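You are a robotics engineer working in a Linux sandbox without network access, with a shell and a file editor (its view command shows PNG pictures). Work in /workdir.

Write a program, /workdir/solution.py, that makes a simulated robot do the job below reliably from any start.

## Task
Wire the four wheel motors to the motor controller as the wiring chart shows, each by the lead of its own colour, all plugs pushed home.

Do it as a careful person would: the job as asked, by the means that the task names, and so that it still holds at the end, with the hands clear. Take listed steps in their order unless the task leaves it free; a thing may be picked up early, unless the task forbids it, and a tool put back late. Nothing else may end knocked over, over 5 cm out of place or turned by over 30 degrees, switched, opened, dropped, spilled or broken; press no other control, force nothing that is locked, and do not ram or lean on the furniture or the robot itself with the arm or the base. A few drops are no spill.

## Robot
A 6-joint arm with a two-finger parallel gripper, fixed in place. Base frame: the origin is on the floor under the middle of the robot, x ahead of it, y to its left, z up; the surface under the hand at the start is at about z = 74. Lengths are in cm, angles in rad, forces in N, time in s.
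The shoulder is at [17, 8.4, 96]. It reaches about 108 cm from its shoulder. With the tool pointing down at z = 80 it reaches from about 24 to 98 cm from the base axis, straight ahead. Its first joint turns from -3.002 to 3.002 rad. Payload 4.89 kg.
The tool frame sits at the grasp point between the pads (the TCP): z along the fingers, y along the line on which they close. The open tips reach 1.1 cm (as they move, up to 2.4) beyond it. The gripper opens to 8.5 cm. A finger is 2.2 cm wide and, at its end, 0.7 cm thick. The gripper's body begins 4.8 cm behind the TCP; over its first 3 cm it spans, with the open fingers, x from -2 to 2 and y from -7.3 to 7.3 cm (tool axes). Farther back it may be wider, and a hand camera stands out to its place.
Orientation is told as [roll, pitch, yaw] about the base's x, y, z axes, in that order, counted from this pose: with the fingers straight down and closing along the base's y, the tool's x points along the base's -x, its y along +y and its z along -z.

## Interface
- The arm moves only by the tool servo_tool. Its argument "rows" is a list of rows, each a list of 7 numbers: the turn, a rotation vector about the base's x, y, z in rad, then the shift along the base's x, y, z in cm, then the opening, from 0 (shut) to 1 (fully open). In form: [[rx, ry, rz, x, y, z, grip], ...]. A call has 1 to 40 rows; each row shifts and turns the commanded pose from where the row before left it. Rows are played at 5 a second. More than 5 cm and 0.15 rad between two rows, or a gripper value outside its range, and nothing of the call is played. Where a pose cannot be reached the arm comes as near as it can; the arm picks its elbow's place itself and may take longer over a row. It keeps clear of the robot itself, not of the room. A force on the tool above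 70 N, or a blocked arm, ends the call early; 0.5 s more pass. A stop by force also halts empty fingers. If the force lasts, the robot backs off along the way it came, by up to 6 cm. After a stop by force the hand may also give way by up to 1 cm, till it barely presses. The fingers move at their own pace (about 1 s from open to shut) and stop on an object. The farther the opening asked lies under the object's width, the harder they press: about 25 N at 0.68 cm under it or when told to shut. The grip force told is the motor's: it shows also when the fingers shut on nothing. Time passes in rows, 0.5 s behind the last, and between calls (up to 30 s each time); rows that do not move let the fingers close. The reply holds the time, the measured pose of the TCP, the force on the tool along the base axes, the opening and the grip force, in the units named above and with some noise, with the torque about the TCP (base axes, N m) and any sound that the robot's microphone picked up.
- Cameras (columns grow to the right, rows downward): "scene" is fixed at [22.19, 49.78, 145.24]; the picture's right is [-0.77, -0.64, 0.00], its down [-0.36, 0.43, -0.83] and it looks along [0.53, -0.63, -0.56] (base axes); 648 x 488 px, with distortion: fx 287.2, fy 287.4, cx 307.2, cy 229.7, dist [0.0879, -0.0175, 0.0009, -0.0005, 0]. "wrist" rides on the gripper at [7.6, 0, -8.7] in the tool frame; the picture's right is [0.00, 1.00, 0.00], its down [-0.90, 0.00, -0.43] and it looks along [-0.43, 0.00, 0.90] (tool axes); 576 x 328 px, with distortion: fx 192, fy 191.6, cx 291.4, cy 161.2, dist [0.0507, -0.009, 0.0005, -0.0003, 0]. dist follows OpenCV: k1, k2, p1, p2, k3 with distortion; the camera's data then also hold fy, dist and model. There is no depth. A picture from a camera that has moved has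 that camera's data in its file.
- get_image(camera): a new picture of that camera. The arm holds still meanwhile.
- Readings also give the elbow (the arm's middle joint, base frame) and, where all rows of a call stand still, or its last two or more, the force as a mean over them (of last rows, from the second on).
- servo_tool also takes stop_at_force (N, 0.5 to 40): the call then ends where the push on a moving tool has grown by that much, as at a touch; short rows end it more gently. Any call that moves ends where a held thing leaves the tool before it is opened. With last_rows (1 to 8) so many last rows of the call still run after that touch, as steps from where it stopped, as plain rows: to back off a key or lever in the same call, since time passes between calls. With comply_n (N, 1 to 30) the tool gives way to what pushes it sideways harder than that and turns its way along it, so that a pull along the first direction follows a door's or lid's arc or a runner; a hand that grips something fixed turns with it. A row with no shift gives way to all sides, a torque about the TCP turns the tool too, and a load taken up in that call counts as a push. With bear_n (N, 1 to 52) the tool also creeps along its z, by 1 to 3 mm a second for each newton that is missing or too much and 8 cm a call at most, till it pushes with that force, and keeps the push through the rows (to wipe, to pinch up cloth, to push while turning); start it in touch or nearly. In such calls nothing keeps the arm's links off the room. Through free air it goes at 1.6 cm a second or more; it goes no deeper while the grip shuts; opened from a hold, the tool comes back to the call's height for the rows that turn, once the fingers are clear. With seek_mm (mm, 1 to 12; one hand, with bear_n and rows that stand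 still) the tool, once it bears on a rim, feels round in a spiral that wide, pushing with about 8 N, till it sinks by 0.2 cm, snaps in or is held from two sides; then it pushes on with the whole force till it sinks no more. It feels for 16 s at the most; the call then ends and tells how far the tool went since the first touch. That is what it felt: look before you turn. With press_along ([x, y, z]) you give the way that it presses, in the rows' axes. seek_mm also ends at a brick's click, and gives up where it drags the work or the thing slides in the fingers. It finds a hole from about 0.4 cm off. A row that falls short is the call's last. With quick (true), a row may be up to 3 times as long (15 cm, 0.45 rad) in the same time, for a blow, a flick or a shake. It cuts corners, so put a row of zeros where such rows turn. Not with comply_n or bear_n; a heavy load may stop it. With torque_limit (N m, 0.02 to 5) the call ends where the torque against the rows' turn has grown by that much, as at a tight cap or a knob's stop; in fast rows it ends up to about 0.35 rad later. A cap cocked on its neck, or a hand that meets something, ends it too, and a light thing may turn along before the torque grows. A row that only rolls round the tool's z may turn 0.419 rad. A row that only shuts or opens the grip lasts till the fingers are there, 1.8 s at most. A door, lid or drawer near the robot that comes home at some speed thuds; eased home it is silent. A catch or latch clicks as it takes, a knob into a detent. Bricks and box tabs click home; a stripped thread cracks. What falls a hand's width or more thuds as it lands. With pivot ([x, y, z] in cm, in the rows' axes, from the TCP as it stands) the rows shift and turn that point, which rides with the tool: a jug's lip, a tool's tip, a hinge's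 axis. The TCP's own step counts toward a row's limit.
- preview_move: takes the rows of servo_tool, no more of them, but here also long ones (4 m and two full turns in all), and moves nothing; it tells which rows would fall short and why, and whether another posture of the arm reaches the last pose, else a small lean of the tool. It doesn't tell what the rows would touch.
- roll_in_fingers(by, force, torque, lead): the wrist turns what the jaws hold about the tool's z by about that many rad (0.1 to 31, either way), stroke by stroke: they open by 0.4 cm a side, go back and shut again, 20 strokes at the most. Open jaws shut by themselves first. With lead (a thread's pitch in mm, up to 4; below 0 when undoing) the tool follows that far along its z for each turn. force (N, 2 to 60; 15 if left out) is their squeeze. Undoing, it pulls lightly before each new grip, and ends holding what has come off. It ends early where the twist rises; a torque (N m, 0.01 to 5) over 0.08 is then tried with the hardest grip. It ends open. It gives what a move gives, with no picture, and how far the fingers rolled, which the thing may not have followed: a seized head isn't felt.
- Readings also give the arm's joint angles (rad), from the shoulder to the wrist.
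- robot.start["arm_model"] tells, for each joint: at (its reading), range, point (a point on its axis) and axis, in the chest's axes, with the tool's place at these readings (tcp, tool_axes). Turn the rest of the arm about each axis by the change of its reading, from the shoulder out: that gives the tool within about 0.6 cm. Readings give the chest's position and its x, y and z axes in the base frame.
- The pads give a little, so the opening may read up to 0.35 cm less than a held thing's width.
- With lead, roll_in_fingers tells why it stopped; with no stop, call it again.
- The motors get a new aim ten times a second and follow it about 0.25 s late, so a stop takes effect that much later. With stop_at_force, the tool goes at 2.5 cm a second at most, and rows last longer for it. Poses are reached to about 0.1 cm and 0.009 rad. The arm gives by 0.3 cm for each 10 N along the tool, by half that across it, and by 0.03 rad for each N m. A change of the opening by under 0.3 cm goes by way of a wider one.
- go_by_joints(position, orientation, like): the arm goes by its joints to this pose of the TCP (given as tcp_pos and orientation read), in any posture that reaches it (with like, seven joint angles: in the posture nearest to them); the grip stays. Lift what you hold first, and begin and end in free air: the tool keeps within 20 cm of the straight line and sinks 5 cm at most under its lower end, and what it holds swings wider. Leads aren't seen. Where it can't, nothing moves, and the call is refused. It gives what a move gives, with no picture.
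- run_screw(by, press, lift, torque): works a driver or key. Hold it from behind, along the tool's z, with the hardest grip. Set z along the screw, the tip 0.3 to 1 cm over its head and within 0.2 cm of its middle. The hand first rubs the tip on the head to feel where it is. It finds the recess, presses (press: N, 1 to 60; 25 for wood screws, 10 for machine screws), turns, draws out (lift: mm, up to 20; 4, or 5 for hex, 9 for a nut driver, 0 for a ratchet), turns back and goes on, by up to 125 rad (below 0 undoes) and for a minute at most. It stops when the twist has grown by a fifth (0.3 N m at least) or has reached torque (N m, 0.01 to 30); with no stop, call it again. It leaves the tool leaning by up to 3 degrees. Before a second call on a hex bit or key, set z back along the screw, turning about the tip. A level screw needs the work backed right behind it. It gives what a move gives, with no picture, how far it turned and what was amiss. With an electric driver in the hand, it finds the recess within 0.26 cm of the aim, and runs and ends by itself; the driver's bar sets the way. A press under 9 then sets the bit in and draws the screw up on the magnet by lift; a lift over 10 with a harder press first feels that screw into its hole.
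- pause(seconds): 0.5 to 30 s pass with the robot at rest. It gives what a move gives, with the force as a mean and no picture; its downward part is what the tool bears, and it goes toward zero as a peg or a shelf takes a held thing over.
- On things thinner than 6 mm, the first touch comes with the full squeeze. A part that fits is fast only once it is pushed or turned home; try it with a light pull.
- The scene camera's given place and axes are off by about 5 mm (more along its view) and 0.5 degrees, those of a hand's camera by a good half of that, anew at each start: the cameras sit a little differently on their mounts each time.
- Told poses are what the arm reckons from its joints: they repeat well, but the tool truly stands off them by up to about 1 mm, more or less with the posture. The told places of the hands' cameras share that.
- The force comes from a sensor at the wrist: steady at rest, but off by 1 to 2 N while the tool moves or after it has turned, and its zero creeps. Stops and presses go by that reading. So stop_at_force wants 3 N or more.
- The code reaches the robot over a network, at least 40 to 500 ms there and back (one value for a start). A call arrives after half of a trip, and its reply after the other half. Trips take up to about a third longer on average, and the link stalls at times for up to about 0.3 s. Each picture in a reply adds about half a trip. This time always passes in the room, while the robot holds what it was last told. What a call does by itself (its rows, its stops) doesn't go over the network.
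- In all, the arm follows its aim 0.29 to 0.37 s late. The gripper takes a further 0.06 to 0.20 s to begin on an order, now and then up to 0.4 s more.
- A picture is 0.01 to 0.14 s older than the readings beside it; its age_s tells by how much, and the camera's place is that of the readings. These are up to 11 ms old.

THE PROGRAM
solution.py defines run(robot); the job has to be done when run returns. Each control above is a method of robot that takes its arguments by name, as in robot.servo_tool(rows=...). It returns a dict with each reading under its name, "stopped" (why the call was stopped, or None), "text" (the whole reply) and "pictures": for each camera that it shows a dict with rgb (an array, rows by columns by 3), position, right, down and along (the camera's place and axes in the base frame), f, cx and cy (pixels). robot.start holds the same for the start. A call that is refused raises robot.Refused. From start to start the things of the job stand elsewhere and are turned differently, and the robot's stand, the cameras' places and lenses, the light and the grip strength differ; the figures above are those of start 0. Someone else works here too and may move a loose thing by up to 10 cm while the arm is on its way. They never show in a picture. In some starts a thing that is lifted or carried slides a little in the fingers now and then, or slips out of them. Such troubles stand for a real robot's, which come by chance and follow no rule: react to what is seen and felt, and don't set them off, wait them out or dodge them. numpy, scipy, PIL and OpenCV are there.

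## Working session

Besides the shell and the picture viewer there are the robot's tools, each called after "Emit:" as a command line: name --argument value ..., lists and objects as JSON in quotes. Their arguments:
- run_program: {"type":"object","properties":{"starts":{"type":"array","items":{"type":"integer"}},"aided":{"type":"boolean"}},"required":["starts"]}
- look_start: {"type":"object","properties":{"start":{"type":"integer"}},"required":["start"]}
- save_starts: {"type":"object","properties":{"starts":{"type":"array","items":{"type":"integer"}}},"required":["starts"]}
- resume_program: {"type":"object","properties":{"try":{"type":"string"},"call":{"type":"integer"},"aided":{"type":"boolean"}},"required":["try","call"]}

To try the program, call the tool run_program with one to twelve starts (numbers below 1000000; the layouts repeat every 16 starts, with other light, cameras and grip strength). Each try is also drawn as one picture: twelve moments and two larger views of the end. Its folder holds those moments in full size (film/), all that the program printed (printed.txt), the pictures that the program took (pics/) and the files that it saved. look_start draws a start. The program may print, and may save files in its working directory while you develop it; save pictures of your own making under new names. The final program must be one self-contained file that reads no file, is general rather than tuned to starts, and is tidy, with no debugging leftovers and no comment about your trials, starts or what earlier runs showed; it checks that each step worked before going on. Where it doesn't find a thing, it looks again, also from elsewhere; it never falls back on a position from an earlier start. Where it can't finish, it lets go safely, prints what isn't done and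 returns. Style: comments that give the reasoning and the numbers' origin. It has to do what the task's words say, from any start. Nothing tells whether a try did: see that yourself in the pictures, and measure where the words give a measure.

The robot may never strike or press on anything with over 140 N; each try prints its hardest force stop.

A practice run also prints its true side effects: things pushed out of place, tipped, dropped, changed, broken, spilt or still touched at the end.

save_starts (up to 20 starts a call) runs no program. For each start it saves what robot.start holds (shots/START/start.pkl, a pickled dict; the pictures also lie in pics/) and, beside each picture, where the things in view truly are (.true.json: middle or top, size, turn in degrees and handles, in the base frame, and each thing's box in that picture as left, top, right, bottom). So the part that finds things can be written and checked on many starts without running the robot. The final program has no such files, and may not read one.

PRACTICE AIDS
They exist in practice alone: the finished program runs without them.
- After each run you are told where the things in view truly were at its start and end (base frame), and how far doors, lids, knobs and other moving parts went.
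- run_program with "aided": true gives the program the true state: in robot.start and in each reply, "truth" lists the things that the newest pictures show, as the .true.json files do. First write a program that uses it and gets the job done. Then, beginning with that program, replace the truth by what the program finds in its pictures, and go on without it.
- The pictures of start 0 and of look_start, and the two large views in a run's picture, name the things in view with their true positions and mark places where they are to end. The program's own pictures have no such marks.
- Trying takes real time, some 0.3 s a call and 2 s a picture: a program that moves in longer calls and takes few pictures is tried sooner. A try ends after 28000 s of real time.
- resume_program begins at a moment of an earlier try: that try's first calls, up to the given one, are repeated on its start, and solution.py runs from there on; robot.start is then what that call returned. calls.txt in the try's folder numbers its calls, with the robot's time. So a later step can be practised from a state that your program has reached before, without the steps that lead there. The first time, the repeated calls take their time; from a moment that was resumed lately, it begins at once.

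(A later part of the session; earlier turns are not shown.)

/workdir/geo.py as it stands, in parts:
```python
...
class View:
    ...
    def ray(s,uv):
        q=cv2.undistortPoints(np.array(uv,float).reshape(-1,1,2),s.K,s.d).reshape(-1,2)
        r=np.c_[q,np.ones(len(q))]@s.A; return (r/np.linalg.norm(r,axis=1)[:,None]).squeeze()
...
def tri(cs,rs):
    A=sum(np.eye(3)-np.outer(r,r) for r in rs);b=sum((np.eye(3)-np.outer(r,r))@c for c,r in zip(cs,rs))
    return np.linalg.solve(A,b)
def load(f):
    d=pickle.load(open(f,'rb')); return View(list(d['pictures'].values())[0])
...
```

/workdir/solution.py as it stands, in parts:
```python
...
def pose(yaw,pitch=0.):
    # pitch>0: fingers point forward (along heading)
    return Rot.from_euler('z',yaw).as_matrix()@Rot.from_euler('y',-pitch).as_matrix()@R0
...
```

View /workdir/v/a.png

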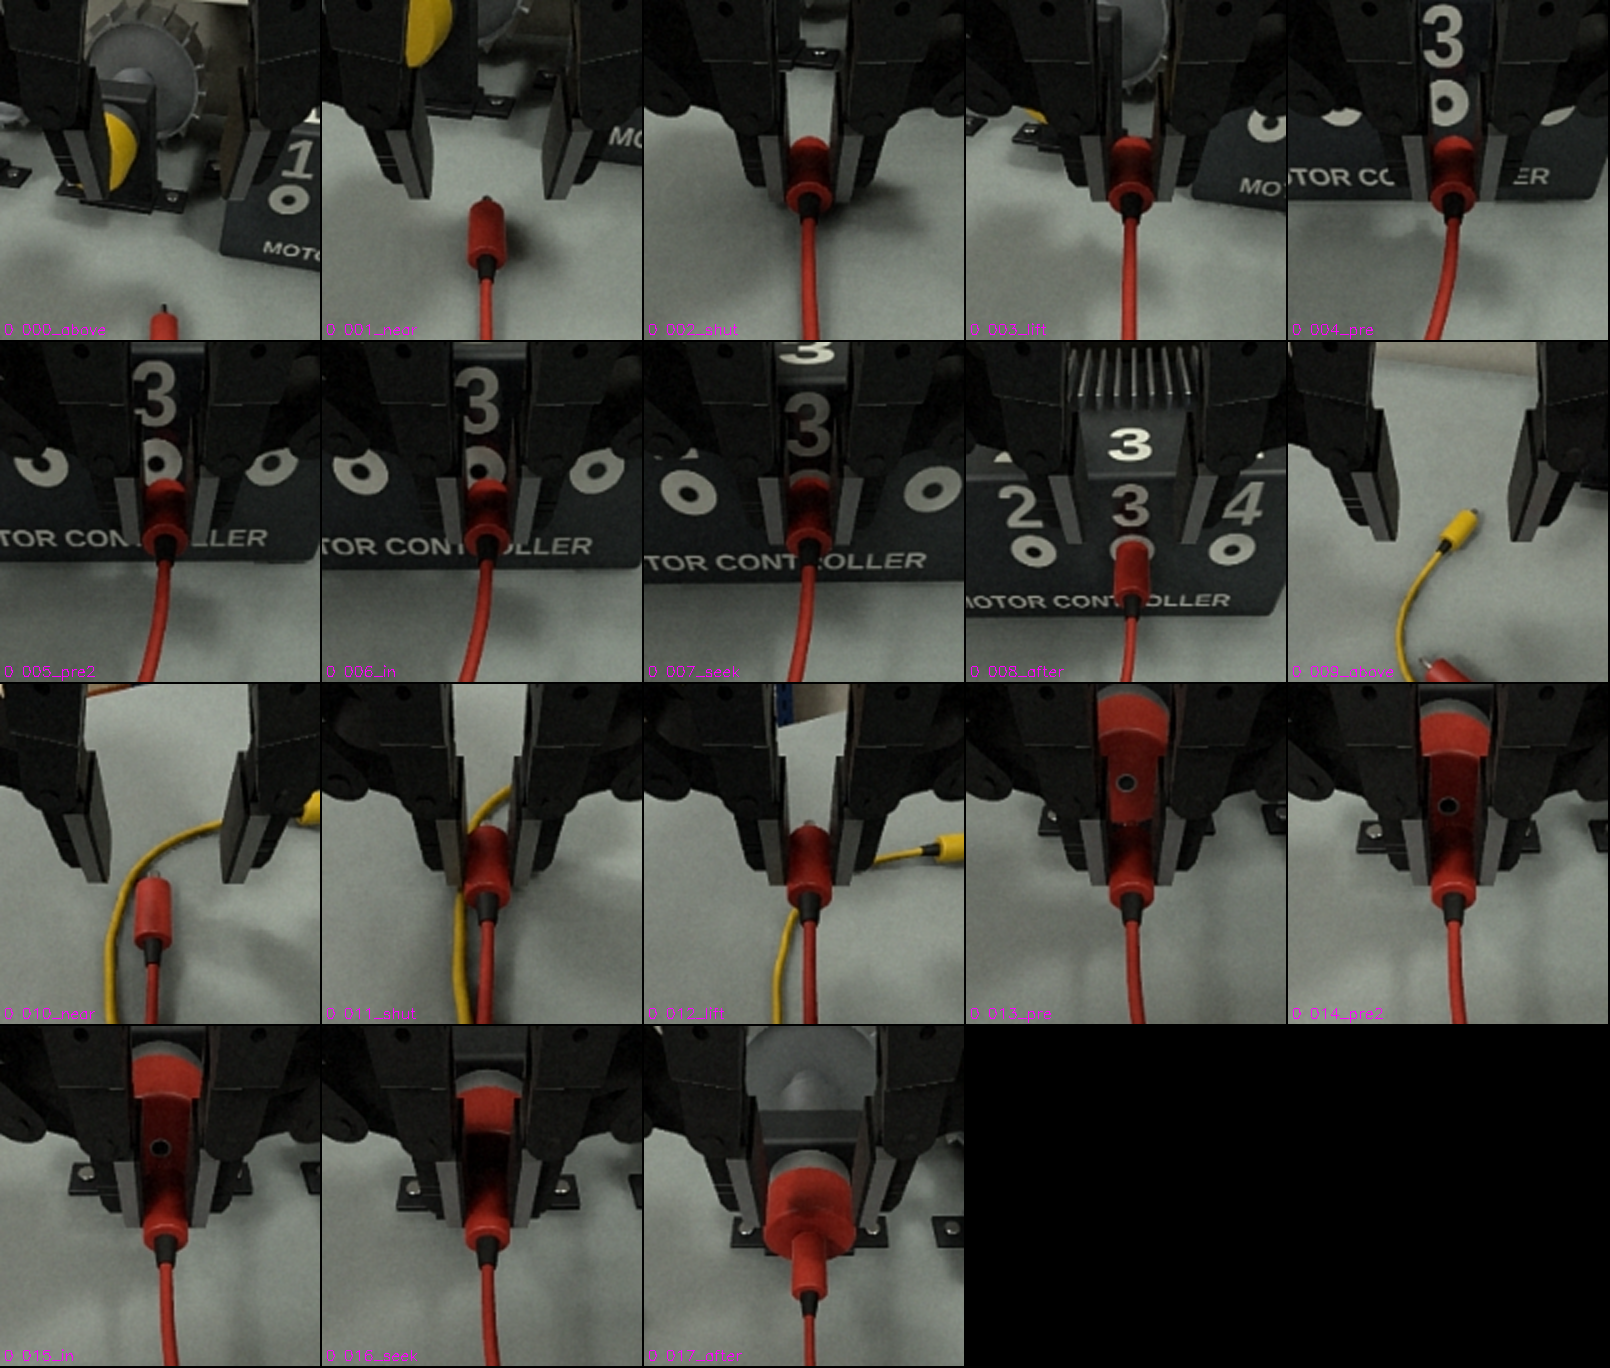

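```bash
cd /workdir && sed -e "s/'stopped[^:]*: [\"'][^\"]*got\",\?//g" runs/003_start0/printed.txt | cut -c1-330 | head -62
```

```text
up 3.9 [51.99, -34.95, 77.19] [0.002, 0.004, -0.559] F [-1.2, -0.4, -0.2] [0.07, -0.19, 0.02] op 1.56 0.0 {'mean force': [-1.08, -0.66, -0.25]}
STOP stopped in row 11: the force on the tool changed by as much as was asked; the commanded pose now lies on the row's line, as far along as the tool got
touch 6.6 [52.0, -34.97, 76.41] [0.002, 0.004, -0.559] F [-0.2, 0.1, 0.2] [-0.06, -0.04, 0.0] op 1.56 0.1 { }
p 7.7 [52.0, -34.97, 76.41] [0.002, 0.004, -0.559] F [-0.6, -0.1, -0.5] [0.0, -0.08, -0.01] op 1.56 0.1 {'mean force': [-0.52, 0.15, -0.08]}
    [([76.3, -10.9, 74.8], -122.0, 90), ([60.8, -35.5, 74.7], -122.0, 90)]
down 13.6 [60.07, -35.11, 76.76] [-0.003, -0.353, -0.56] F [-0.5, -0.7, -0.5] [0.07, -0.11, 0.05] op 3.88 0.0 {'mean force': [-0.23, -0.65, -0.7]}
shut 15.5 [60.07, -35.1, 76.76] [-0.003, -0.353, -0.56] F [-0.2, -0.6, -0.3] [0.06, -0.06, 0.03] op 1.5 24.9 {'mean force': [-0.32, -0.66, -0.58]}
    [([76.3, -10.9, 74.8], -122.0, 89), ([60.8, -35.5, 74.8], -123.0, 90)]
lift 17.2 [60.06, -35.09, 82.73] [-0.003, -0.353, -0.56] F [-0.1, -0.1, -1.1] [-0.02, -0.03, -0.04] op 1.5 24.9 {}
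    [([76.3, -10.9, 74.8], -122.0, 89), ([60.8, -35.5, 80.7], -123.0, 90)]
pre 20.3 [51.93, -47.17, 81.06] [0.0, -0.351, -0.794] F [-0.5, -0.5, -1.2] [0.05, -0.08, 0.02] op 1.5 24.8 {'mean force': [-0.27, -0.89, -1.16]}
    [([75.5, -10.0, 74.8], -77.0, 89), ([52.5, -47.7, 79.0], -136.0, 90)]
pre2 22.0 [52.99, -48.28, 81.05] [0.0, -0.351, -0.794] F [-0.9, -0.9, -1.7] [0.06, -0.15, 0.03] op 1.5 24.7 {'mean force': [-0.47, -0.79, -1.55]}
    [([75.3, -10.1, 74.8], -74.0, 90), ([53.6, -48.8, 79.0], -136.0, 90)]
STOP stopped in row 7: the force on the tool changed by as much as was asked; the commanded pose now lies on the row's line, as far along as the tool got
in 24.0 [53.38, -48.65, 81.06] [0.0, -0.351, -0.794] F [-0.2, 1.3, 0.4] [-0.04, 0.06, -0.01] op 1.5 24.7 { }
depth 0.022011393392291762
    [([75.2, -10.2, 74.8], -74.0, 90), ([54.0, -49.1, 79.1], -136.0, 90)]
STOP stopped in row 5: it sank and bears again, or is held from two sides; the commanded pose is now the measured one
seek 30.7 [54.36, -49.24, 81.54] [0.021, -0.278, -0.789] F [-1.0, 1.4, 0.6] [0.07, -0.03, 0.04] op 1.5 25.0 {'stopped': 'stopped in row 5: it sank and bears again, or is held from two sides; the commanded pose is now the measured one', 'mean force': [-5.59, 6.82, 1.73], 'the tool went since the first touch': [0.96, -0.57, 0.46],
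depth 1.129720237407113
    [([75.1, -10.3, 74.8], -72.0, 90), ([54.9, -49.6, 79.5], -135.0, 91)]
pull 32.2 [54.36, -49.24, 81.54] [0.021, -0.278, -0.789] F [-0.1, 0.0, 0.2] [0.03, -0.05, 0.04] op 1.5 25.0 {'mean force': [0.09, 0.0, 0.08]}
depth 1.129720237407113 F -0.07009092642998509
pull 33.5 [54.36, -49.23, 81.53] [0.021, -0.281, -0.789] F [2.3, -2.7, -0.6] [-0.01, -0.09, 0.01] op 1.5 24.7 {'mean force': [2.31, -2.59, -0.48]}
depth 1.1225877329155676 F 3.5378675206059476
pull 34.9 [54.36, -49.23, 81.53] [0.021, -0.281, -0.789] F [2.3, -2.6, -0.7] [-0.02, -0.09, 0.01] op 1.5 24.8 {'mean force': [2.42, -2.53, -0.5]}
depth 1.1225877329155676 F 3.466542475690529
pull 36.2 [54.35, -49.22, 81.52] [0.021, -0.286, -0.789] F [4.3, -5.1, -1.1] [-0.08, -0.17, -0.01] op 1.5 25.0 {'mean force': [4.48, -5.18, -1.14]}
depth 1.10844613578103 F 6.651487127175685
pull 37.5 [54.35, -49.22, 81.52] [0.021, -0.286, -0.789] F [4.8, -4.8, -0.8] [-0.12, -0.1, -0.03] op 1.5 24.7 {'mean force': [4.46, -5.11, -1.28]}
depth 1.10844613578103 F 6.787966624579356
pull 38.9 [54.32, -49.19, 81.51] [0.021, -0.287, -0.789] F [5.9, -6.7, -1.3] [-0.09, -0.13, -0.03] op 1.5 24.5 {'mean force': [5.68, -6.78, -1.55]}
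depth 1.0660213443774074 F 8.914142668702137
bear 41.4 [54.47, -49.34, 81.54] [0.023, -0.264, -0.787] F [-12.2, 14.0, 3.9] [0.27, 0.26, 0.04] op 1.5 24.9 {'mean force': [-10.6, 11.58, 3.29]}
depth 1.2781453013955155
open 43.3 [54.47, -49.34, 81.55] [0.023, -0.262, -0.787] F [0.1, 0.6, 0.2] [-0.08, -0.02, -0.03] op 2.96 0.0 {'mean force': [0.01, 0.32, 0.22]}
    [([75.1, -10.3, 74.8], -72.0, 90), ([54.9, -49.6, 79.5], -135.0, 90)]
    [([75.1, -10.3, 74.8], -72.0, 90), ([54.9, -49.6, 79.5], -135.0, 90)]
down 53.0 [75.05, -10.84, 76.74] [-0.003, -0.194, 0.311] F [1.5, 0.3, 5.3] [-0.07, 0.42, 0.07] op 3.88 0.6 {'mean force': [1.21, 0.73, 4.85]}
shut 55.0 [75.03, -10.7, 76.85] [0.002, -0.193, 0.311] F [0.7, 4.2, 8.5] [-0.03, 0.4, 0.01] op 1.5 24.7 {'mean force': [0.89, 3.39, 7.59]}
    [([75.1, -10.6, 74.7], -72.0, 90), ([54.9, -49.6, 79.5], -135.0, 90)]
lift 56.6 [75.08, -10.82, 82.6] [-0.004, -0.194, 0.311] F [2.2, 0.9, 1.4] [-0.15, 0.33, -0.01] op 1.5 24.3 {}
    [([75.2, -10.7, 80.5], -72.0, 90), ([54.9, -49.6, 79.5], -135.0, 90)]
pre 60.1 [76.49, -24.53, 81.45] [-0.002, -0.191, -0.792] F [-0.1, 0.6, 0.2] [-0.06, -0.01, -0.03] op 1.5 24.3 {'mean force': [0.05, 0.36, 0.08]}
    [([76.6, -24.5, 79.3], -135.0, 90), ([54.9, -49.6, 79.5], -135.0, 90)]
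pre2 61.8 [77.52, -25.59, 81.4] [-0.002, -0.189, -0.792] F [0.0, 0.2, 0.9] [0.06, 0.04, -0.01] op 1.5 24.9 {'mean force': [0.2, 0.44, 0.74]}
    [([77.6, -25.5, 79.2], -135.0, 90), ([54.9, -49.6, 79.5], -135.0, 90)]
STOP stopped in row 3: the force on the tool changed by as much as was asked; the commanded pose now lies on the row's line, as far along as the tool got
in 63.2 [77.52, -25.6, 81.4] [-0.002, -0.189, -0.792] F [-0.7, 0.3, -1.0] [0.1, 0.05, 0.0] op 1.5 25.0 { }
depth -0.002538360010473665
    [([77.6, -25.5, 79.2], -135.0, 90), ([54.9, -49.6, 79.5], -135.0, 90)]
STOP stopped in row 5: it sank and bears again, or is held from two sides; the commanded pose is now the measured one
seek 76.6 [78.31, -26.16, 82.19] [0.01, -0.141, -0.787] F [0.0, 1.0, -0.5] [0.04, -0.06, 0.06] op 1.5 24.7 {'stopped': 'stopped in row 5: it sank and bears again, or is held from two sides; the commanded pose is now the measured one', 'mean force': [-5.72, 5.77, 0.05], 'the tool went since the first touch': [0.78, -0.57, 0.8], '
depth 0.9506002103127537
    [([78.3, -26.0, 80.1], -135.0, 88), ([54.9, -49.6, 79.5], -135.0, 90)]
pull 78.1 [78.31, -26.16, 82.19] [0.01, -0.141, -0.789] F [-0.5, 0.4, 0.0] [0.0, -0.11, 0.05] op 1.5 24.8 {'mean force': [-0.55, 0.47, -0.17]}
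depth 0.9506002103127537 F -0.6357548118115981
pull 79.4 [78.3, -26.15, 82.18] [0.01, -0.145, -0.789] F [1.5, -2.0, -1.0] [-0.01, -0.15, 0.07] op 1.5 24.4 {'mean force': [1.52, -1.59, -0.85]}
depth 0.9364586131782087 F 2.4778647947581396
pull 80.7 [78.3, -26.15, 82.18] [0.01, -0.145, -0.789] F [1.5, -2.1, -1.1] [0.0, -0.17, 0.07] op 1.5 24.9 {'mean force': [1.56, -1.68, -0.96]}
depth 0.9364586131782087 F 2.549189839673558
```

```bash
cd /workdir && python3 -c "
from geo import *
V=[load(f) for f in sorted(glob.glob('runs/002_start0/L*.pkl'))]
k=1728/1613
f=np.array([1,-1,0])/2**.5;l=np.array([1,1,0])/2**.5;o=np.array([57.3,-49.35,79.12])
def px(i,x,y): return np.array([575-((x*k-(i%2)*864)/1.5-.33),327-((y*k-(i//2)*492)/1.5-.33)])
P={'bluesq':[(3,1103,712),(5,1186,993),(4,511,989)],'greensq':[(3,1106,682),(2,305,592)],'bluebarL':[(3,1209,713),(2,403,626),(6,405,1450)],'bluebarR':[(3,1256,714),(2,446,626),(6,478,1450),(7,1137,1449)],'redbarL':[(3,1212,627),(2,407,530)],'redbarR':[(3,1256,626),(2,453,529)],'4':[(3,1326,716),(7,1241,1449)],'chartBR':[(3,1343,739),(7,1260,1486),(8,303,1948)],'chartBL':[(3,1080,730),(5,1153,1024),(4,476,1023)],
'ctlBL':[(3,1120,846),(5,1241,1170),(6,291,1624)],'ctlBR':[(3,1272,853),(5,1466,1174),(6,487,1630),(7,1135,1631)],'ctlTL':[(3,1119,780),(5,1243,1072),(7,899,1529)],'ctlTR':[(3,1274,781),(5,1502,1075),(6,493,1537)],'wheeltop g':[(7,1229,1500),(3,1318,738)],'brk g TL':[(7,1200,1548),(3,1312,785)],'brk g TR':[(7,1250,1549),(3,1356,786)],'foot g L':[(7,1176,1618),(3,1291,841),(6,507,1618)],'foot g R':[(7,1269,1621),(3,1372,844),(6,612,1621)]}
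for n,ob in P.items():
    X=tri([V[i].c for i,_,_ in ob],[V[a[0]].ray(px(*a)) for a in ob])-o;print(n,np.round([X@f,X@l,X[2]+5.5],1))
" ; grep -h -i "heard" runs/003_start0/printed.txt | grep -o "'heard': '[a-z ,]*'"
```

```text
bluesq [11.3 17.2 15.3]
greensq [10.8 16.2 20.4]
bluebarL [10.6 -1.  15.4]
bluebarR [11.  -8.4 15.4]
redbarL [15.1 -1.  29.6]
redbarR [15.6 -8.4 29.7]
4 [ 11.3 -19.   15.4]
chartBR [  9.7 -21.1  12.2]
chartBL [10.  20.8 12.2]
ctlBL [-0.2  9.7 -0.5]
ctlBR [ -0.7 -10.    0.8]
ctlTL [ 0.6 10.   8.9]
ctlTR [ 0.6 -9.7  9.3]
wheeltop g [ 12.6 -18.2  11. ]
brk g TL [  4.9 -15.6   7.2]
brk g TR [  3.5 -20.5   7.9]
foot g L [  4.  -13.   -0.5]
foot g R [  3.9 -23.    0.1]
'heard': 'snap'
'heard': 'snap'
```

Emit:
save_starts --starts '[16,17,18,19,20,21,22,23,24,25,26,27,28,29,30,31,32,33,34,35]'

```text
shots/16: start.pkl, pics/000_scene.true.json, pics/000_wrist.true.json
shots/17: start.pkl, pics/000_scene.true.json, pics/000_wrist.true.json
shots/18: start.pkl, pics/000_scene.true.json, pics/000_wrist.true.json
shots/19: start.pkl, pics/000_scene.true.json, pics/000_wrist.true.json
shots/20: start.pkl, pics/000_scene.true.json, pics/000_wrist.true.json
shots/21: start.pkl, pics/000_scene.true.json, pics/000_wrist.true.json
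shots/22: start.pkl, pics/000_scene.true.json, pics/000_wrist.true.json
shots/23: start.pkl, pics/000_scene.true.json, pics/000_wrist.true.json
shots/24: start.pkl, pics/000_scene.true.json, pics/000_wrist.true.json
shots/25: start.pkl, pics/000_scene.true.json, pics/000_wrist.true.json
shots/26: start.pkl, pics/000_scene.true.json, pics/000_wrist.true.json
shots/27: start.pkl, pics/000_scene.true.json, pics/000_wrist.true.json
shots/28: start.pkl, pics/000_scene.true.json, pics/000_wrist.true.json
shots/29: start.pkl, pics/000_scene.true.json, pics/000_wrist.true.json
shots/30: start.pkl, pics/000_scene.true.json, pics/000_wrist.true.json
shots/31: start.pkl, pics/000_scene.true.json, pics/000_wrist.true.json
shots/32: start.pkl, pics/000_scene.true.json, pics/000_wrist.true.json
shots/33: start.pkl, pics/000_scene.true.json, pics/000_wrist.true.json
shots/34: start.pkl, pics/000_scene.true.json, pics/000_wrist.true.json
shots/35: start.pkl, pics/000_scene.true.json, pics/000_wrist.true.json
```

```bash
cd /workdir && python3 -c "
from geo import *
import json
for i in range(36):
    d=pickle.load(open(f'shots/{i}/start.pkl','rb'));v=View(d['pictures']['wrist'])
    T=json.load(open(f'shots/{i}/pics/000_wrist.true.json'))['things']
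    im=v.rgb.astype(np.float32); out={};tb=[]
    for t in T:
        if 'plug' in t['name'] and 'box' in t:
            l,tp,r,b=t['box']
            if l<3 or tp<3: continue
            c=im[tp-3:b+4,l-3:r+4].reshape(-1,3); ch=c.max(1)-c.min(1)
            if len(c)==0 or ch.max()<40: continue
            m=np.median(c[ch>.8*ch.max()],0);h=cv2.cvtColor(m[None,None]/255,cv2.COLOR_RGB2HSV)[0,0];out[t['name'][0]]=f'{h[0]:.0f}/{h[1]:.2f}/{h[2]*255:.0f}'; tb.append(np.percentile(c,70,axis=0))
    g=im.mean(2);n=np.median(np.abs(g-cv2.blur(g,(3,3))))
    print(i,np.median(tb,0).round(),out,'noise %.2f'%n,d['tcp_pos'],v.K[0,0],v.K[:2,2],v.d[:1])
"
```

```text
0 [136. 138. 126.] {'r': '7/0.75/150', 'y': '46/0.74/188', 'g': '134/0.52/117', 'b': '216/0.71/138'} noise 1.04 [41.76, -24.96, 103.95] 192.0 [291.4 161.2] [0.051]
1 [115. 123. 114.] {'r': '7/0.72/110', 'y': '46/0.73/127', 'g': '132/0.55/99', 'b': '215/0.65/118'} noise 0.85 [10.97, -46.11, 105.04] 192.0 [291.4 161.2] [0.051]
2 [138. 132. 122.] {'r': '7/0.76/156', 'y': '47/0.85/200'} noise 0.74 [55.56, 7.07, 112.08] 192.0 [291.4 161.2] [0.051]
3 [180. 181. 164.] {'r': '7/0.69/202', 'y': '47/0.79/239', 'g': '132/0.56/137'} noise 0.44 [46.97, -19.73, 106.38] 192.0 [291.4 161.2] [0.051]
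4 [122. 130. 119.] {'r': '8/0.69/133', 'y': '46/0.73/169', 'g': '132/0.57/108', 'b': '216/0.68/130'} noise 1.07 [23.63, -46.03, 102.73] 192.0 [291.4 161.2] [0.051]
5 [182. 165. 143.] {'r': '7/0.75/213', 'y': '43/0.86/240'} noise 0.56 [59.71, -2.98, 104.2] 192.0 [291.4 161.2] [0.051]
6 [114. 109. 100.] {'r': '8/0.62/126', 'y': '44/0.83/155', 'g': '126/0.48/108', 'b': '214/0.66/95'} noise 0.44 [21.47, -45.35, 105.2] 192.0 [291.4 161.2] [0.051]
7 [130. 135. 117.] {'r': '8/0.75/107', 'y': '43/0.78/194', 'g': '125/0.43/120', 'b': '217/0.56/142'} noise 1.04 [36.12, -36.63, 108.68] 192.0 [291.4 161.2] [0.051]
8 [170. 184. 173.] {'r': '7/0.64/190', 'y': '50/0.72/243', 'g': '135/0.55/150', 'b': '215/0.67/164'} noise 0.74 [8.73, -51.98, 107.11] 192.0 [291.4 161.2] [0.051]
9 [179. 179. 162.] {'r': '7/0.72/206', 'y': '47/0.74/242', 'g': '131/0.56/146', 'b': '216/0.70/163'} noise 0.59 [36.48, -28.25, 105.5] 192.0 [291.4 161.2] [0.051]
10 [125. 120. 111.] {'r': '5/0.87/86', 'y': '44/0.83/193', 'b': '215/0.68/125'} noise 0.56 [52.34, -15.32, 108.73] 192.0 [291.4 161.2] [0.051]
11 [114. 119. 111.] {'r': '7/0.62/137', 'g': '129/0.49/110', 'b': '218/0.57/127'} noise 0.96 [22.45, -52.1, 103.43] 192.0 [291.4 161.2] [0.051]
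12 [105. 110. 106.] {'r': '7/0.79/91', 'y': '45/0.81/122', 'g': '129/0.49/105', 'b': '216/0.70/120'} noise 0.63 [35.45, -36.52, 102.45] 192.0 [291.4 161.2] [0.051]
13 [173. 170. 153.] {'r': '9/0.72/203', 'y': '45/0.80/242', 'g': '125/0.56/142', 'b': '215/0.62/172'} noise 0.96 [42.25, -16.65, 105.84] 192.0 [291.4 161.2] [0.051]
14 [137. 131. 116.] {'r': '9/0.63/146', 'y': '43/0.75/182', 'g': '122/0.50/74', 'b': '218/0.57/89'} noise 0.59 [25.19, -40.4, 112.83] 192.0 [291.4 161.2] [0.051]
15 [140. 143. 125.] {'r': '8/0.74/163', 'y': '44/0.77/196', 'g': '122/0.50/102', 'b': '212/0.65/131'} noise 0.44 [21.65, -37.77, 107.48] 192.0 [291.4 161.2] [0.051]
16 [151. 144. 128.] {'r': '6/0.75/170', 'y': '44/0.80/211'} noise 1.30 [60.04, -10.15, 106.13] 192.0 [291.4 161.2] [0.051]
17 [140. 149. 135.] {'r': '7/0.72/164', 'y': '48/0.79/196', 'b': '216/0.66/146'} noise 0.67 [54.89, -11.33, 109.15] 192.0 [291.4 161.2] [0.051]
18 [145. 148. 140.] {'r': '6/0.66/172', 'y': '46/0.77/180'} noise 1.33 [52.45, -25.64, 105.35] 192.0 [291.4 161.2] [0.051]
19 [146. 147. 129.] {'r': '8/0.68/168', 'y': '46/0.77/200'} noise 0.52 [47.94, -20.38, 105.11] 192.0 [291.4 161.2] [0.051]
20 [181. 180. 154.] {'r': '7/0.72/200', 'y': '46/0.79/242', 'b': '217/0.61/161'} noise 0.81 [53.91, -15.33, 112.76] 192.0 [291.4 161.2] [0.051]
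21 [158. 155. 141.] {'r': '6/0.73/180', 'y': '46/0.86/211'} noise 0.70 [59.76, -0.24, 104.56] 192.0 [291.4 161.2] [0.051]
22 [142. 151. 150.] {'r': '6/0.62/149', 'y': '46/0.74/176', 'g': '133/0.46/146', 'b': '218/0.60/183'} noise 0.52 [40.4, -37.91, 111.48] 192.0 [291.4 161.2] [0.051]
23 [164. 162. 157.] {'r': '5/0.64/169', 'y': '45/0.74/188', 'g': '133/0.49/140', 'b': '219/0.56/186'} noise 0.52 [45.43, -33.1, 113.19] 192.0 [291.4 161.2] [0.051]
24 [190. 184. 162.] {'r': '7/0.73/221', 'y': '47/0.79/252'} noise 0.44 [55.92, -3.62, 108.3] 192.0 [291.4 161.2] [0.051]
25 [143. 138. 120.] {'r': '7/0.77/164', 'y': '44/0.80/200', 'g': '130/0.62/106', 'b': '214/0.72/118'} noise 0.89 [47.57, -14.47, 108.17] 192.0 [291.4 161.2] [0.051]
26 [141. 151. 144.] {'r': '6/0.73/171', 'y': '47/0.74/208', 'g': '137/0.59/128', 'b': '216/0.75/160'} noise 0.63 [36.81, -33.64, 103.49] 192.0 [291.4 161.2] [0.051]
27 [151. 147. 128.] {'r': '8/0.70/184', 'y': '45/0.82/197', 'b': '216/0.56/151'} noise 1.22 [35.71, -27.23, 107.44] 192.0 [291.4 161.2] [0.051]
28 [136. 130. 117.] {'r': '7/0.68/168', 'y': '44/0.72/210'} noise 0.59 [57.25, -25.16, 112.16] 192.0 [291.4 161.2] [0.051]
29 [148. 144. 129.] {'r': '8/0.64/152', 'y': '42/0.73/163', 'g': '121/0.43/114', 'b': '218/0.49/122'} noise 0.52 [15.5, -48.3, 112.94] 192.0 [291.4 161.2] [0.051]
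30 [158. 152. 128.] {'r': '10/0.63/178', 'y': '44/0.82/220', 'g': '120/0.48/117', 'b': '214/0.60/92'} noise 1.37 [19.32, -48.83, 110.95] 192.0 [291.4 161.2] [0.051]
31 [146. 143. 130.] {'r': '7/0.72/175', 'y': '46/0.83/210', 'b': '216/0.69/147'} noise 0.56 [53.49, -9.74, 104.81] 192.0 [291.4 161.2] [0.051]
32 [172. 174. 161.] {'r': '6/0.71/186', 'y': '47/0.70/232', 'g': '132/0.49/150', 'b': '217/0.68/180'} noise 1.15 [40.11, -30.48, 103.53] 192.0 [291.4 161.2] [0.051]
33 [143. 147. 142.] {'r': '7/0.66/151', 'y': '46/0.78/218', 'g': '129/0.47/135', 'b': '218/0.55/166'} noise 1.30 [48.85, -40.78, 110.41] 192.0 [291.4 161.2] [0.051]
34 [132. 130. 122.] {'r': '7/0.74/151', 'y': '45/0.79/194', 'g': '131/0.53/105', 'b': '218/0.63/134'} noise 0.93 [47.23, -12.2, 109.24] 192.0 [291.4 161.2] [0.051]
35 [148. 154. 142.] {'r': '8/0.68/125', 'y': '47/0.73/205', 'g': '127/0.52/132', 'b': '218/0.58/159'} noise 0.89 [24.93, -37.6, 109.72] 192.0 [291.4 161.2] [0.051]
```

```bash
mkdir -p /workdir/src && cd /workdir && cat > src/p1_core.py <<'EOF'
"""Wire four wheel motors to the motor controller as the wiring chart shows.

The motors and the controller stand in one row (the "rig"), all eight sockets level and facing
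the robot. With the wrist camera alone the program
  1. finds the rig, measures the sockets and, from the same pictures, the camera's own seat,
  2. reads the chart by matching its digits with those printed over the ports,
  3. takes plug after plug from above, pushes it home and checks it by feel and by eye,
  4. looks over all eight sockets once more and leaves the hand high above the bench.
Lengths are in cm, angles in rad, forces in N; places are in the base frame unless said otherwise.
"""
import itertools

import cv2
import numpy as np
from scipy import ndimage
from scipy.optimize import least_squares, linear_sum_assignment
from scipy.spatial.transform import Rotation

UP = np.array([0.0, 0.0, 1.0])

# From the robot's description.
BENCH = 74.0
FULL_OPENING = 8.5
TOOL_DOWN = np.diag([-1.0, 1.0, -1.0])
CAMERA_IN_TOOL = np.array([7.6, 0.0, -8.7])
TIP_REACH = 2.4             # finger tips beyond the TCP when nearly shut
FINGER_HALF_WIDTH = 1.1
FINGER_THICKNESS = 0.7

# Sizes of the parts, measured in close pictures.
BARREL_RADIUS = 0.75        # a plug is a black boot, a coloured barrel and a metal pin
BARREL_HALF = 1.4
PIN_LENGTH = 0.95
BOOT_LENGTH = 1.05
CORD_RADIUS = 0.2
CAP_RADIUS = 2.0            # a motor's coloured end cap, with the socket in its middle
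CAP_HEIGHT = 6.0            # socket heights over the bench
PORT_HEIGHT = 5.5
PORT_PITCH = 4.5

# Hue (degrees), the hue's tolerance and the saturation of each paint, after white balance.
PAINTS = {"red": (5, 20, 0.68), "yellow": (46, 18, 0.75),
          "green": (135, 35, 0.52), "blue": (218, 30, 0.68)}


class GiveUp(Exception):
    """The job cannot go on."""


# ---------------------------------------------------------------- geometry

def unit(vector):
    return vector / np.linalg.norm(vector, axis=-1, keepdims=True)


def ahead(heading):
    return np.array([np.cos(heading), np.sin(heading), 0.0])


def leftward(heading):
    return np.array([-np.sin(heading), np.cos(heading), 0.0])


def heading_of(vector):
    return float(np.arctan2(vector[1], vector[0]))


def wrap(angle):
    return (angle + np.pi) % (2 * np.pi) - np.pi


def at_height(point, height):
    """The point straight over or under `point`, so high over the bench."""
    return np.array([point[0], point[1], BENCH + height])


def tool_axes(heading, lean):
    """Fingers down, their tips leaning toward `heading`; the camera then rides behind them."""
    return Rotation.from_euler("yz", [-lean, heading]).as_matrix() @ TOOL_DOWN


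def plane_grid(origin, right, down, half_width, half_height, pitch):
    """Points of a flat patch, laid out like the pixels of a picture."""
    across = np.arange(-round(half_width / pitch), round(half_width / pitch) + 1) * pitch
    along = np.arange(-round(half_height / pitch), round(half_height / pitch) + 1) * pitch
    return origin + across[None, :, None] * right + along[:, None, None] * down


# ---------------------------------------------------------------- pictures

class Picture:
    """A white-balanced wrist picture and the camera that took it."""

    def __init__(self, data, seat):
        rgb = np.asarray(data["rgb"], np.float32)
        # Bench, wall and floor are grey, so their mean colour is the light's cast.
        grey = (rgb.min(2) > 0.7 * rgb.max(2)) & (rgb.max(2) > 60) & (rgb.max(2) < 250)
        cast = np.median(rgb[grey], axis=0) if grey.sum() > 500 else np.ones(3)
        self.rgb = rgb * (cast.mean() / cast).astype(np.float32)
        self.value = self.rgb.max(2)
        self.white = self.rgb.min(2)
        self.hue = cv2.cvtColor(self.rgb, cv2.COLOR_RGB2HSV)[..., 0]
        self.focal = np.array([data["f"], data.get("fy", data["f"])], float)
        self.centre = np.array([data["cx"], data["cy"]], float)
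        self.dist = np.array(data.get("dist", np.zeros(5)), float)
        self.told_place = np.array(data["position"], float)
        self.told_axes = Rotation.from_matrix(
            np.array([data["right"], data["down"], data["along"]], float)).as_matrix()
        self._tints = {}
        self.reseat(seat)

    def reseat(self, seat):
        """Apply the mounting error: a shift and a rotation vector in the camera's own axes."""
        self.place = self.told_place + seat[:3] @ self.told_axes
        self.axes = Rotation.from_rotvec(seat[3:]).as_matrix() @ self.told_axes

    def project(self, points):
        """Pixels of points; those behind or far beside the camera fall outside the picture."""
        local = (points - self.place) @ self.axes.T
        depth = np.maximum(local[..., 2], 1e-3)
        x, y = np.clip(local[..., 0] / depth, -1.8, 1.8), np.clip(local[..., 1] / depth, -1.2, 1.2)
        k1, k2, p1, p2, k3 = self.dist
        r2 = x * x + y * y
        gain = 1 + r2 * (k1 + r2 * (k2 + r2 * k3))
        bent = np.stack([x * gain + 2 * p1 * x * y + p2 * (r2 + 2 * x * x),
                         y * gain + p1 * (r2 + 2 * y * y) + 2 * p2 * x * y], -1)
        return bent * self.focal + self.centre

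    def rays(self, pixels):
        pixels = np.asarray(pixels, float)
        flat = ((pixels - self.centre) / self.focal).reshape(-1, 1, 2)
        flat = cv2.undistortPoints(flat, np.eye(3), self.dist).reshape(-1, 2)
        return unit(np.c_[flat, np.ones(len(flat))] @ self.axes).reshape(*pixels.shape[:-1], 3)

    def hit(self, pixels, point, normal=UP):
        """Where the pixels' rays meet the plane through `point`."""
        rays = self.rays(pixels)
        return self.place + rays * (((point - self.place) @ normal) / (rays @ normal))[..., None]

    def chroma(self, colour):
        """How much of this paint each pixel holds, in grey levels."""
        hue, tolerance, _ = PAINTS[colour]
        off = np.abs((self.hue - hue + 180) % 360 - 180)
        return (self.value - self.white) * np.clip(3 - 2.5 * off / tolerance, 0, 1)

    def tint(self, colour):
        """About 1 on this paint, lit or shaded, and 0 off it; 8 grey levels damp dark noise."""
        if colour not in self._tints:
            self._tints[colour] = self.chroma(colour) / (self.value + 8) / PAINTS[colour][2]
        return self._tints[colour]

    def sample(self, layer, points, outside=0.0):
        """The layer's values where the points show."""
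        pixels = self.project(points)
        return ndimage.map_coordinates(layer, [pixels[..., 1], pixels[..., 0]], order=1,
                                       cval=outside)


# ---------------------------------------------------------------- the arm

class Hand:
    """Moves the tool to absolute poses and takes wrist pictures."""

    def __init__(self, robot):
        self.robot = robot
        self.reading = robot.start
        self.opening = min(FULL_OPENING, self.reading["opening"])
        self.seat = np.zeros(6)
        self.place, self.axes = self.measured()

    def measured(self):
        axes = Rotation.from_euler("xyz", self.reading["orientation"]).as_matrix() @ TOOL_DOWN
        return np.array(self.reading["tcp_pos"], float), axes

    def force(self):
        return np.array(self.reading.get("mean force", self.reading["contact_force"]), float)

    def heading(self):
        return heading_of(np.cross(self.axes[:, 1], UP))

    def play(self, steps, **options):
        """Play rows of (turn, shift); False if the call was stopped."""
        grip = float(np.clip(self.opening / FULL_OPENING, 0, 1))
        rows = [[*map(float, step), grip] for step in steps]
        for first in range(0, len(rows), 40):
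            self.reading = self.robot.servo_tool(rows=rows[first:first + 40], **options)
            if self.reading["stopped"]:
                return False
        return True

    def move(self, place, axes=None, step=4.0, rest=0, **options):
        """Go straight to a pose, `step` cm a row, and stand for `rest` rows; False if stopped."""
        axes = self.axes if axes is None else axes
        # The last joint is at mid-range when the hand heads away from the base, so the hand
        # turns about the vertical by the side that does not cross the opposite heading.
        outward = heading_of(place + self.place)
        swing = wrap(heading_of(np.cross(axes[:, 1], UP)) - outward) - wrap(self.heading() - outward)
        tilt = (Rotation.from_rotvec(-swing * UP) * Rotation.from_matrix(axes @ self.axes.T)).as_rotvec()
        shift = place - self.place
        count = int(np.ceil(max(np.linalg.norm(shift) / step,
                                np.hypot(swing, np.linalg.norm(tilt)) / 0.12, 1)))
        turns = [Rotation.from_rotvec(swing * UP * k / count) * Rotation.from_rotvec(tilt * k / count)
                 for k in range(count + 1)]
        steps = [np.r_[(after * before.inv()).as_rotvec(), shift / count]
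                 for before, after in zip(turns, turns[1:])]
        through = self.play(steps + [np.zeros(6)] * rest, **options)
        # Rows add to the commanded pose. That is the aim, unless the arm stands farther off than
        # its stated 0.1 cm and 0.009 rad; the measured pose is then the better guess.
        self.place, self.axes = self.measured()
        if through and np.linalg.norm(self.place - place) < 0.15:
            self.place = np.array(place, float)
        if through and Rotation.from_matrix(axes @ self.axes.T).magnitude() < 0.012:
            self.axes = axes
        return through

    def grip(self, opening):
        """Set the opening (0: squeeze) and wait for the fingers; gives the opening reached."""
        self.opening = opening
        self.play([np.zeros(6)] * 3)
        return self.reading["opening"]

    def look(self):
        return Picture(self.robot.get_image(camera="wrist")["pictures"]["wrist"], self.seat)

    def look_at(self, target, heading, dip, distance, lean):
        """A picture of `target` from so far off, along `heading` and `dip` under the level."""
        axes = tool_axes(heading, lean)
        camera = target - distance * (np.cos(dip) * ahead(heading) - np.sin(dip) * UP)
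        self.move(camera - axes @ CAMERA_IN_TOOL, axes, rest=2)
        return self.look()

EOF
cat > src/p2_rig.py <<'EOF'

# ---------------------------------------------------------------- the rig

class Rig:
    """The row of sockets: motors under their colour, ports under 0 to 3 from the left."""

    def __init__(self, sockets):
        self.sockets = sockets
        points = np.array(list(sockets.values()))
        middle = points.mean(0)
        normal = np.linalg.svd((points - middle)[:, :2])[2][1]
        self.heading = heading_of(normal * np.sign(normal @ middle[:2]))
        self.inward, self.left = ahead(self.heading), leftward(self.heading)
        ports = [place for name, place in sockets.items() if name not in PAINTS]
        self.origin = at_height(np.mean(ports, 0) if ports else middle, 0)

    def local(self, points):
        """Depth behind the sockets' faces, way to the left and height over the bench."""
        return (points - self.origin) @ np.array([self.inward, self.left, UP]).T

    def point(self, depth, left, height):
        return self.origin + depth * self.inward + left * self.left + height * UP


def cap_candidates(picture, colour):
    """Places of round patches of this paint that have a cap's size if at a cap's height."""
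    mask = (picture.tint(colour) > 0.55).astype(np.uint8)
    mask = cv2.morphologyEx(mask, cv2.MORPH_CLOSE, np.ones((5, 5), np.uint8))   # fills the socket
    room = cv2.GaussianBlur(cv2.distanceTransform(mask, cv2.DIST_L2, 5), (0, 0), 1.0)
    found = []
    for row, column in np.argwhere((room == ndimage.maximum_filter(room, 15)) & (room > 3)):
        if picture.rays([column, row])[2] < -0.1:
            place = picture.hit([column, row], UP * (BENCH + CAP_HEIGHT))
            radius = room[row, column] * ((place - picture.place) @ picture.axes[2]) / picture.focal[0]
            if 0.7 < radius / CAP_RADIUS < 1.35:
                found.append(place)
    return found


def find_caps(hand):
    """Rough places of the four motor caps, from pairs of pictures taken ever farther round."""
    first = heading_of(hand.place)
    bearings = [first + turn for turn in (0, -0.5, 0.5, -1.0, 1.0, -0.25, 0.25)]
    hints = 3
    while bearings:
        bearing = bearings.pop(0)
        pair = []
        for side in (-7, 7):
            # Near the base and 28 cm up the hand is in free air. With this lean the camera looks
            # almost level, so that the rig shows under the finger tips.
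            place = at_height(46 * ahead(bearing) + side * leftward(bearing), 28)
            hand.move(place, tool_axes(bearing, 0.8), rest=2)
            pair.append(hand.look())
        caps = {colour: [(one + other) / 2 for one in cap_candidates(pair[0], colour)
                         for other in cap_candidates(pair[1], colour)
                         if np.linalg.norm(one - other) < 2.5 and np.hypot(*one[:2]) < 115]
                for colour in PAINTS}
        seen = [place for places in caps.values() for place in places]
        rows = [np.array(row) for row in itertools.product(*caps.values())]
        crooked = [np.linalg.svd(row - row.mean(0))[1][1] for row in rows]
        if rows and min(crooked) < 2.5:
            seen = rows[int(np.argmin(crooked))]
            if abs(wrap(heading_of(seen.mean(0)) - bearing)) < 0.3 or not hints:
                return dict(zip(PAINTS, seen))
        if len(seen) and hints:
            hints -= 1
            bearings.insert(0, heading_of(np.mean(seen, 0)))
    raise GiveUp("the four motors were not found")


def socket_match(picture, rig, name, near, half_width, half_height):
    """How well each point of the rig's face round `near` looks like an empty socket."""
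    pitch, half = 0.04, 1.08
    radius = np.linalg.norm(plane_grid(0, np.eye(3)[0], np.eye(3)[1], half, half, pitch), axis=2)
    if name in PAINTS:      # a hole with a metal rim, 0.8 cm across, in the paint
        layer, pattern = picture.chroma(name), radius > 0.4
    else:                   # a white ring, 0.7 to 1.8 cm across, on black
        layer, pattern = picture.white, (radius > 0.35) & (radius < 0.9)
    blur = 0.8 * np.linalg.norm(near - picture.place) / picture.focal[0] / pitch
    pattern = cv2.GaussianBlur(pattern.astype(np.float32), (0, 0), blur)
    grid = plane_grid(near, -rig.left, -UP, half_width + half, half_height + half, pitch)
    # A trace of ripple keeps blank areas from matching by rounding errors.
    face = picture.sample(layer, grid) + 2 * (np.indices(grid.shape[:2]).sum(0) % 2)
    match = cv2.matchTemplate(face.astype(np.float32), pattern, cv2.TM_CCOEFF_NORMED)
    rim = len(pattern) // 2
    return match, grid[rim:-rim, rim:-rim]


def find_socket(picture, rig, name, reach):
    """Where on the rig's face the empty socket shows, within `reach` of its place; or None."""
    match, grid = socket_match(picture, rig, name, rig.sockets[name], reach, reach)
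    row, column = np.unravel_index(match.argmax(), match.shape)
    if match.max() < 0.8 or not (1 < row < len(match) - 2 and 1 < column < len(match) - 2):
        return None
    weight = np.maximum(match - (match.max() - 0.03), 0)
    return np.tensordot(weight, grid, 2) / weight.sum()


def find_ports(picture, rig):
    """Four evenly spaced rings on the rig's face, from left to right; or None."""
    match, grid = socket_match(picture, rig, 0, rig.point(0, 0, PORT_HEIGHT), 20, 2.5)
    peaks = np.argwhere((match == ndimage.maximum_filter(match, 41)) & (match > 0.65))
    peaks = sorted(map(tuple, peaks), key=lambda peak: -match[peak])[:7]
    for four in itertools.combinations(peaks, 4):
        rings = np.array([grid[peak] for peak in sorted(four, key=lambda peak: peak[1])])
        if np.abs(np.diff(rings, axis=0) + PORT_PITCH * rig.left).max() < 0.6:
            return dict(enumerate(rings))
    return None


def adjust(hand, rig, sightings):
    """Fit the sockets' places and the camera's seat to all sightings (bundle adjustment)."""
    names = list(rig.sockets)
    before = np.array([rig.sockets[name] for name in names])
    heights = BENCH + np.array([CAP_HEIGHT if name in PAINTS else PORT_HEIGHT for name in names])

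    def misfit(guess):
        seat, places = guess[:6], guess[6:].reshape(-1, 3)
        # The seat is said to be off by some 0.3 cm and 0.3 degrees; a sighting is good to 0.3 px.
        terms = [seat[:3] / 0.3, seat[3:] / 0.006, (places - before).ravel() / 3,
                 (places[:, 2] - heights) / 0.3]
        for picture, pixels in sightings:
            picture.reseat(seat)
            shown = picture.project(places[[names.index(name) for name in pixels]])
            terms.append((shown - np.array(list(pixels.values()))).ravel() / 0.3)
        return np.concatenate(terms)

    best = least_squares(misfit, np.r_[hand.seat, before.ravel()], loss="soft_l1", f_scale=2,
                         x_scale="jac", max_nfev=40).x
    hand.seat = best[:6]
    for picture, _ in sightings:
        picture.reseat(hand.seat)
    return Rig(dict(zip(names, best[6:].reshape(-1, 3))))


def survey(hand):
    """Measure all sockets and the camera's seat; gives the rig and pictures of the controller."""
    rig = Rig(find_caps(hand))
    # The middle of a cap's patch lies about 1 cm behind its face.
    rig = Rig({colour: place - rig.inward for colour, place in rig.sockets.items()})
    for turn, distance in ((0, 24), (0.3, 22), (-0.3, 22), (0, 32)):
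        front = hand.look_at(rig.point(0, 0, PORT_HEIGHT), rig.heading + turn, 0.55, distance, 0.75)
        ports = find_ports(front, rig)
        if ports:
            break
    else:
        raise GiveUp("the controller's ports were not found")
    rig = Rig({**rig.sockets, **ports})
    sightings = []

    def sight(picture):
        places = {name: find_socket(picture, rig, name, 1.8) for name, place in rig.sockets.items()
                  if np.linalg.norm(place - picture.place) < 32}
        pixels = {name: picture.project(place) for name, place in places.items() if place is not None}
        if pixels:
            sightings.append((picture, pixels))

    def scarce():
        return [name for name in rig.sockets if sum(name in pixels for _, pixels in sightings) < 3]

    # A shift of the camera on its mount shows only between views that are turned well apart,
    # so the pairs of motors and the controller are each seen from both sides, steep and flat.
    sight(front)
    motors = sorted((rig.sockets[colour] for colour in PAINTS), key=lambda place: place @ rig.left)
    right, left = np.mean(motors[:2], 0), np.mean(motors[2:], 0)
    middle = rig.point(0, 0, PORT_HEIGHT)
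    for target, turn, dip, lean in ((left, -0.5, 0.6, 0.7), (left, 0, 0.95, 0.2), (left, 0.5, 0.6, 0.7),
                                    (middle, -0.7, 0.75, 0.5), (middle, 0, 0.95, 0.15),
                                    (middle, 0.7, 0.75, 0.5),
                                    (right, -0.5, 0.6, 0.7), (right, 0, 0.95, 0.2), (right, 0.5, 0.6, 0.7)):
        sight(hand.look_at(target, rig.heading + turn, dip, 21, lean))
    rig = adjust(hand, rig, sightings)
    for turn in (0, 0.35, -0.35):
        for name in scarce():
            sight(hand.look_at(rig.sockets[name], rig.heading + turn, 0.6, 19, 0.65))
            rig = adjust(hand, rig, sightings)
    if scarce():
        raise GiveUp(f"these sockets could not be measured: {scarce()}")
    return rig, sightings

EOF
cat > src/dev_survey.py <<'EOF'
import pickle,time
def run(robot):
    n=[0]; gi=robot.get_image
    class Rb:
        def __getattr__(s,k): return getattr(robot,k)
        def get_image(s,camera):
            r=gi(camera=camera); pickle.dump(r,open(f'L{n[0]:03d}.pkl','wb')); n[0]+=1; return r
    hand=Hand(Rb()); np.set_printoptions(precision=3,suppress=True,linewidth=200)
    rig,s=survey(hand)
    k=n[0]
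    hand.look_at(rig.point(12,-9,22),rig.heading,.35,33,1.0)
    hand.look_at(rig.point(12,-14,22),rig.heading,.3,28,1.1)
    for side in (-21,21):
        hand.look_at(rig.point(-13,side,0),rig.heading,1.15,35,.2)
    pickle.dump(dict(sockets=rig.sockets,seat=hand.seat,k=k,s=[(p.told_place,px) for p,px in s]),open('rig.pkl','wb'))
    res=np.concatenate([p.project(rig.sockets[m])-x for p,px in s for m,x in px.items()])
    print(k,'seat',hand.seat,'hd %.1f'%np.degrees(rig.heading),rig.origin,'rms %.2f max %.2f'%(res.std(),abs(res).max()),len(res)//2,'z',np.array([p[2] for p in rig.sockets.values()]).round(2))
EOF
cat src/p1_core.py src/p2_rig.py src/dev_survey.py > solution.py
```

```text
(no output)
```

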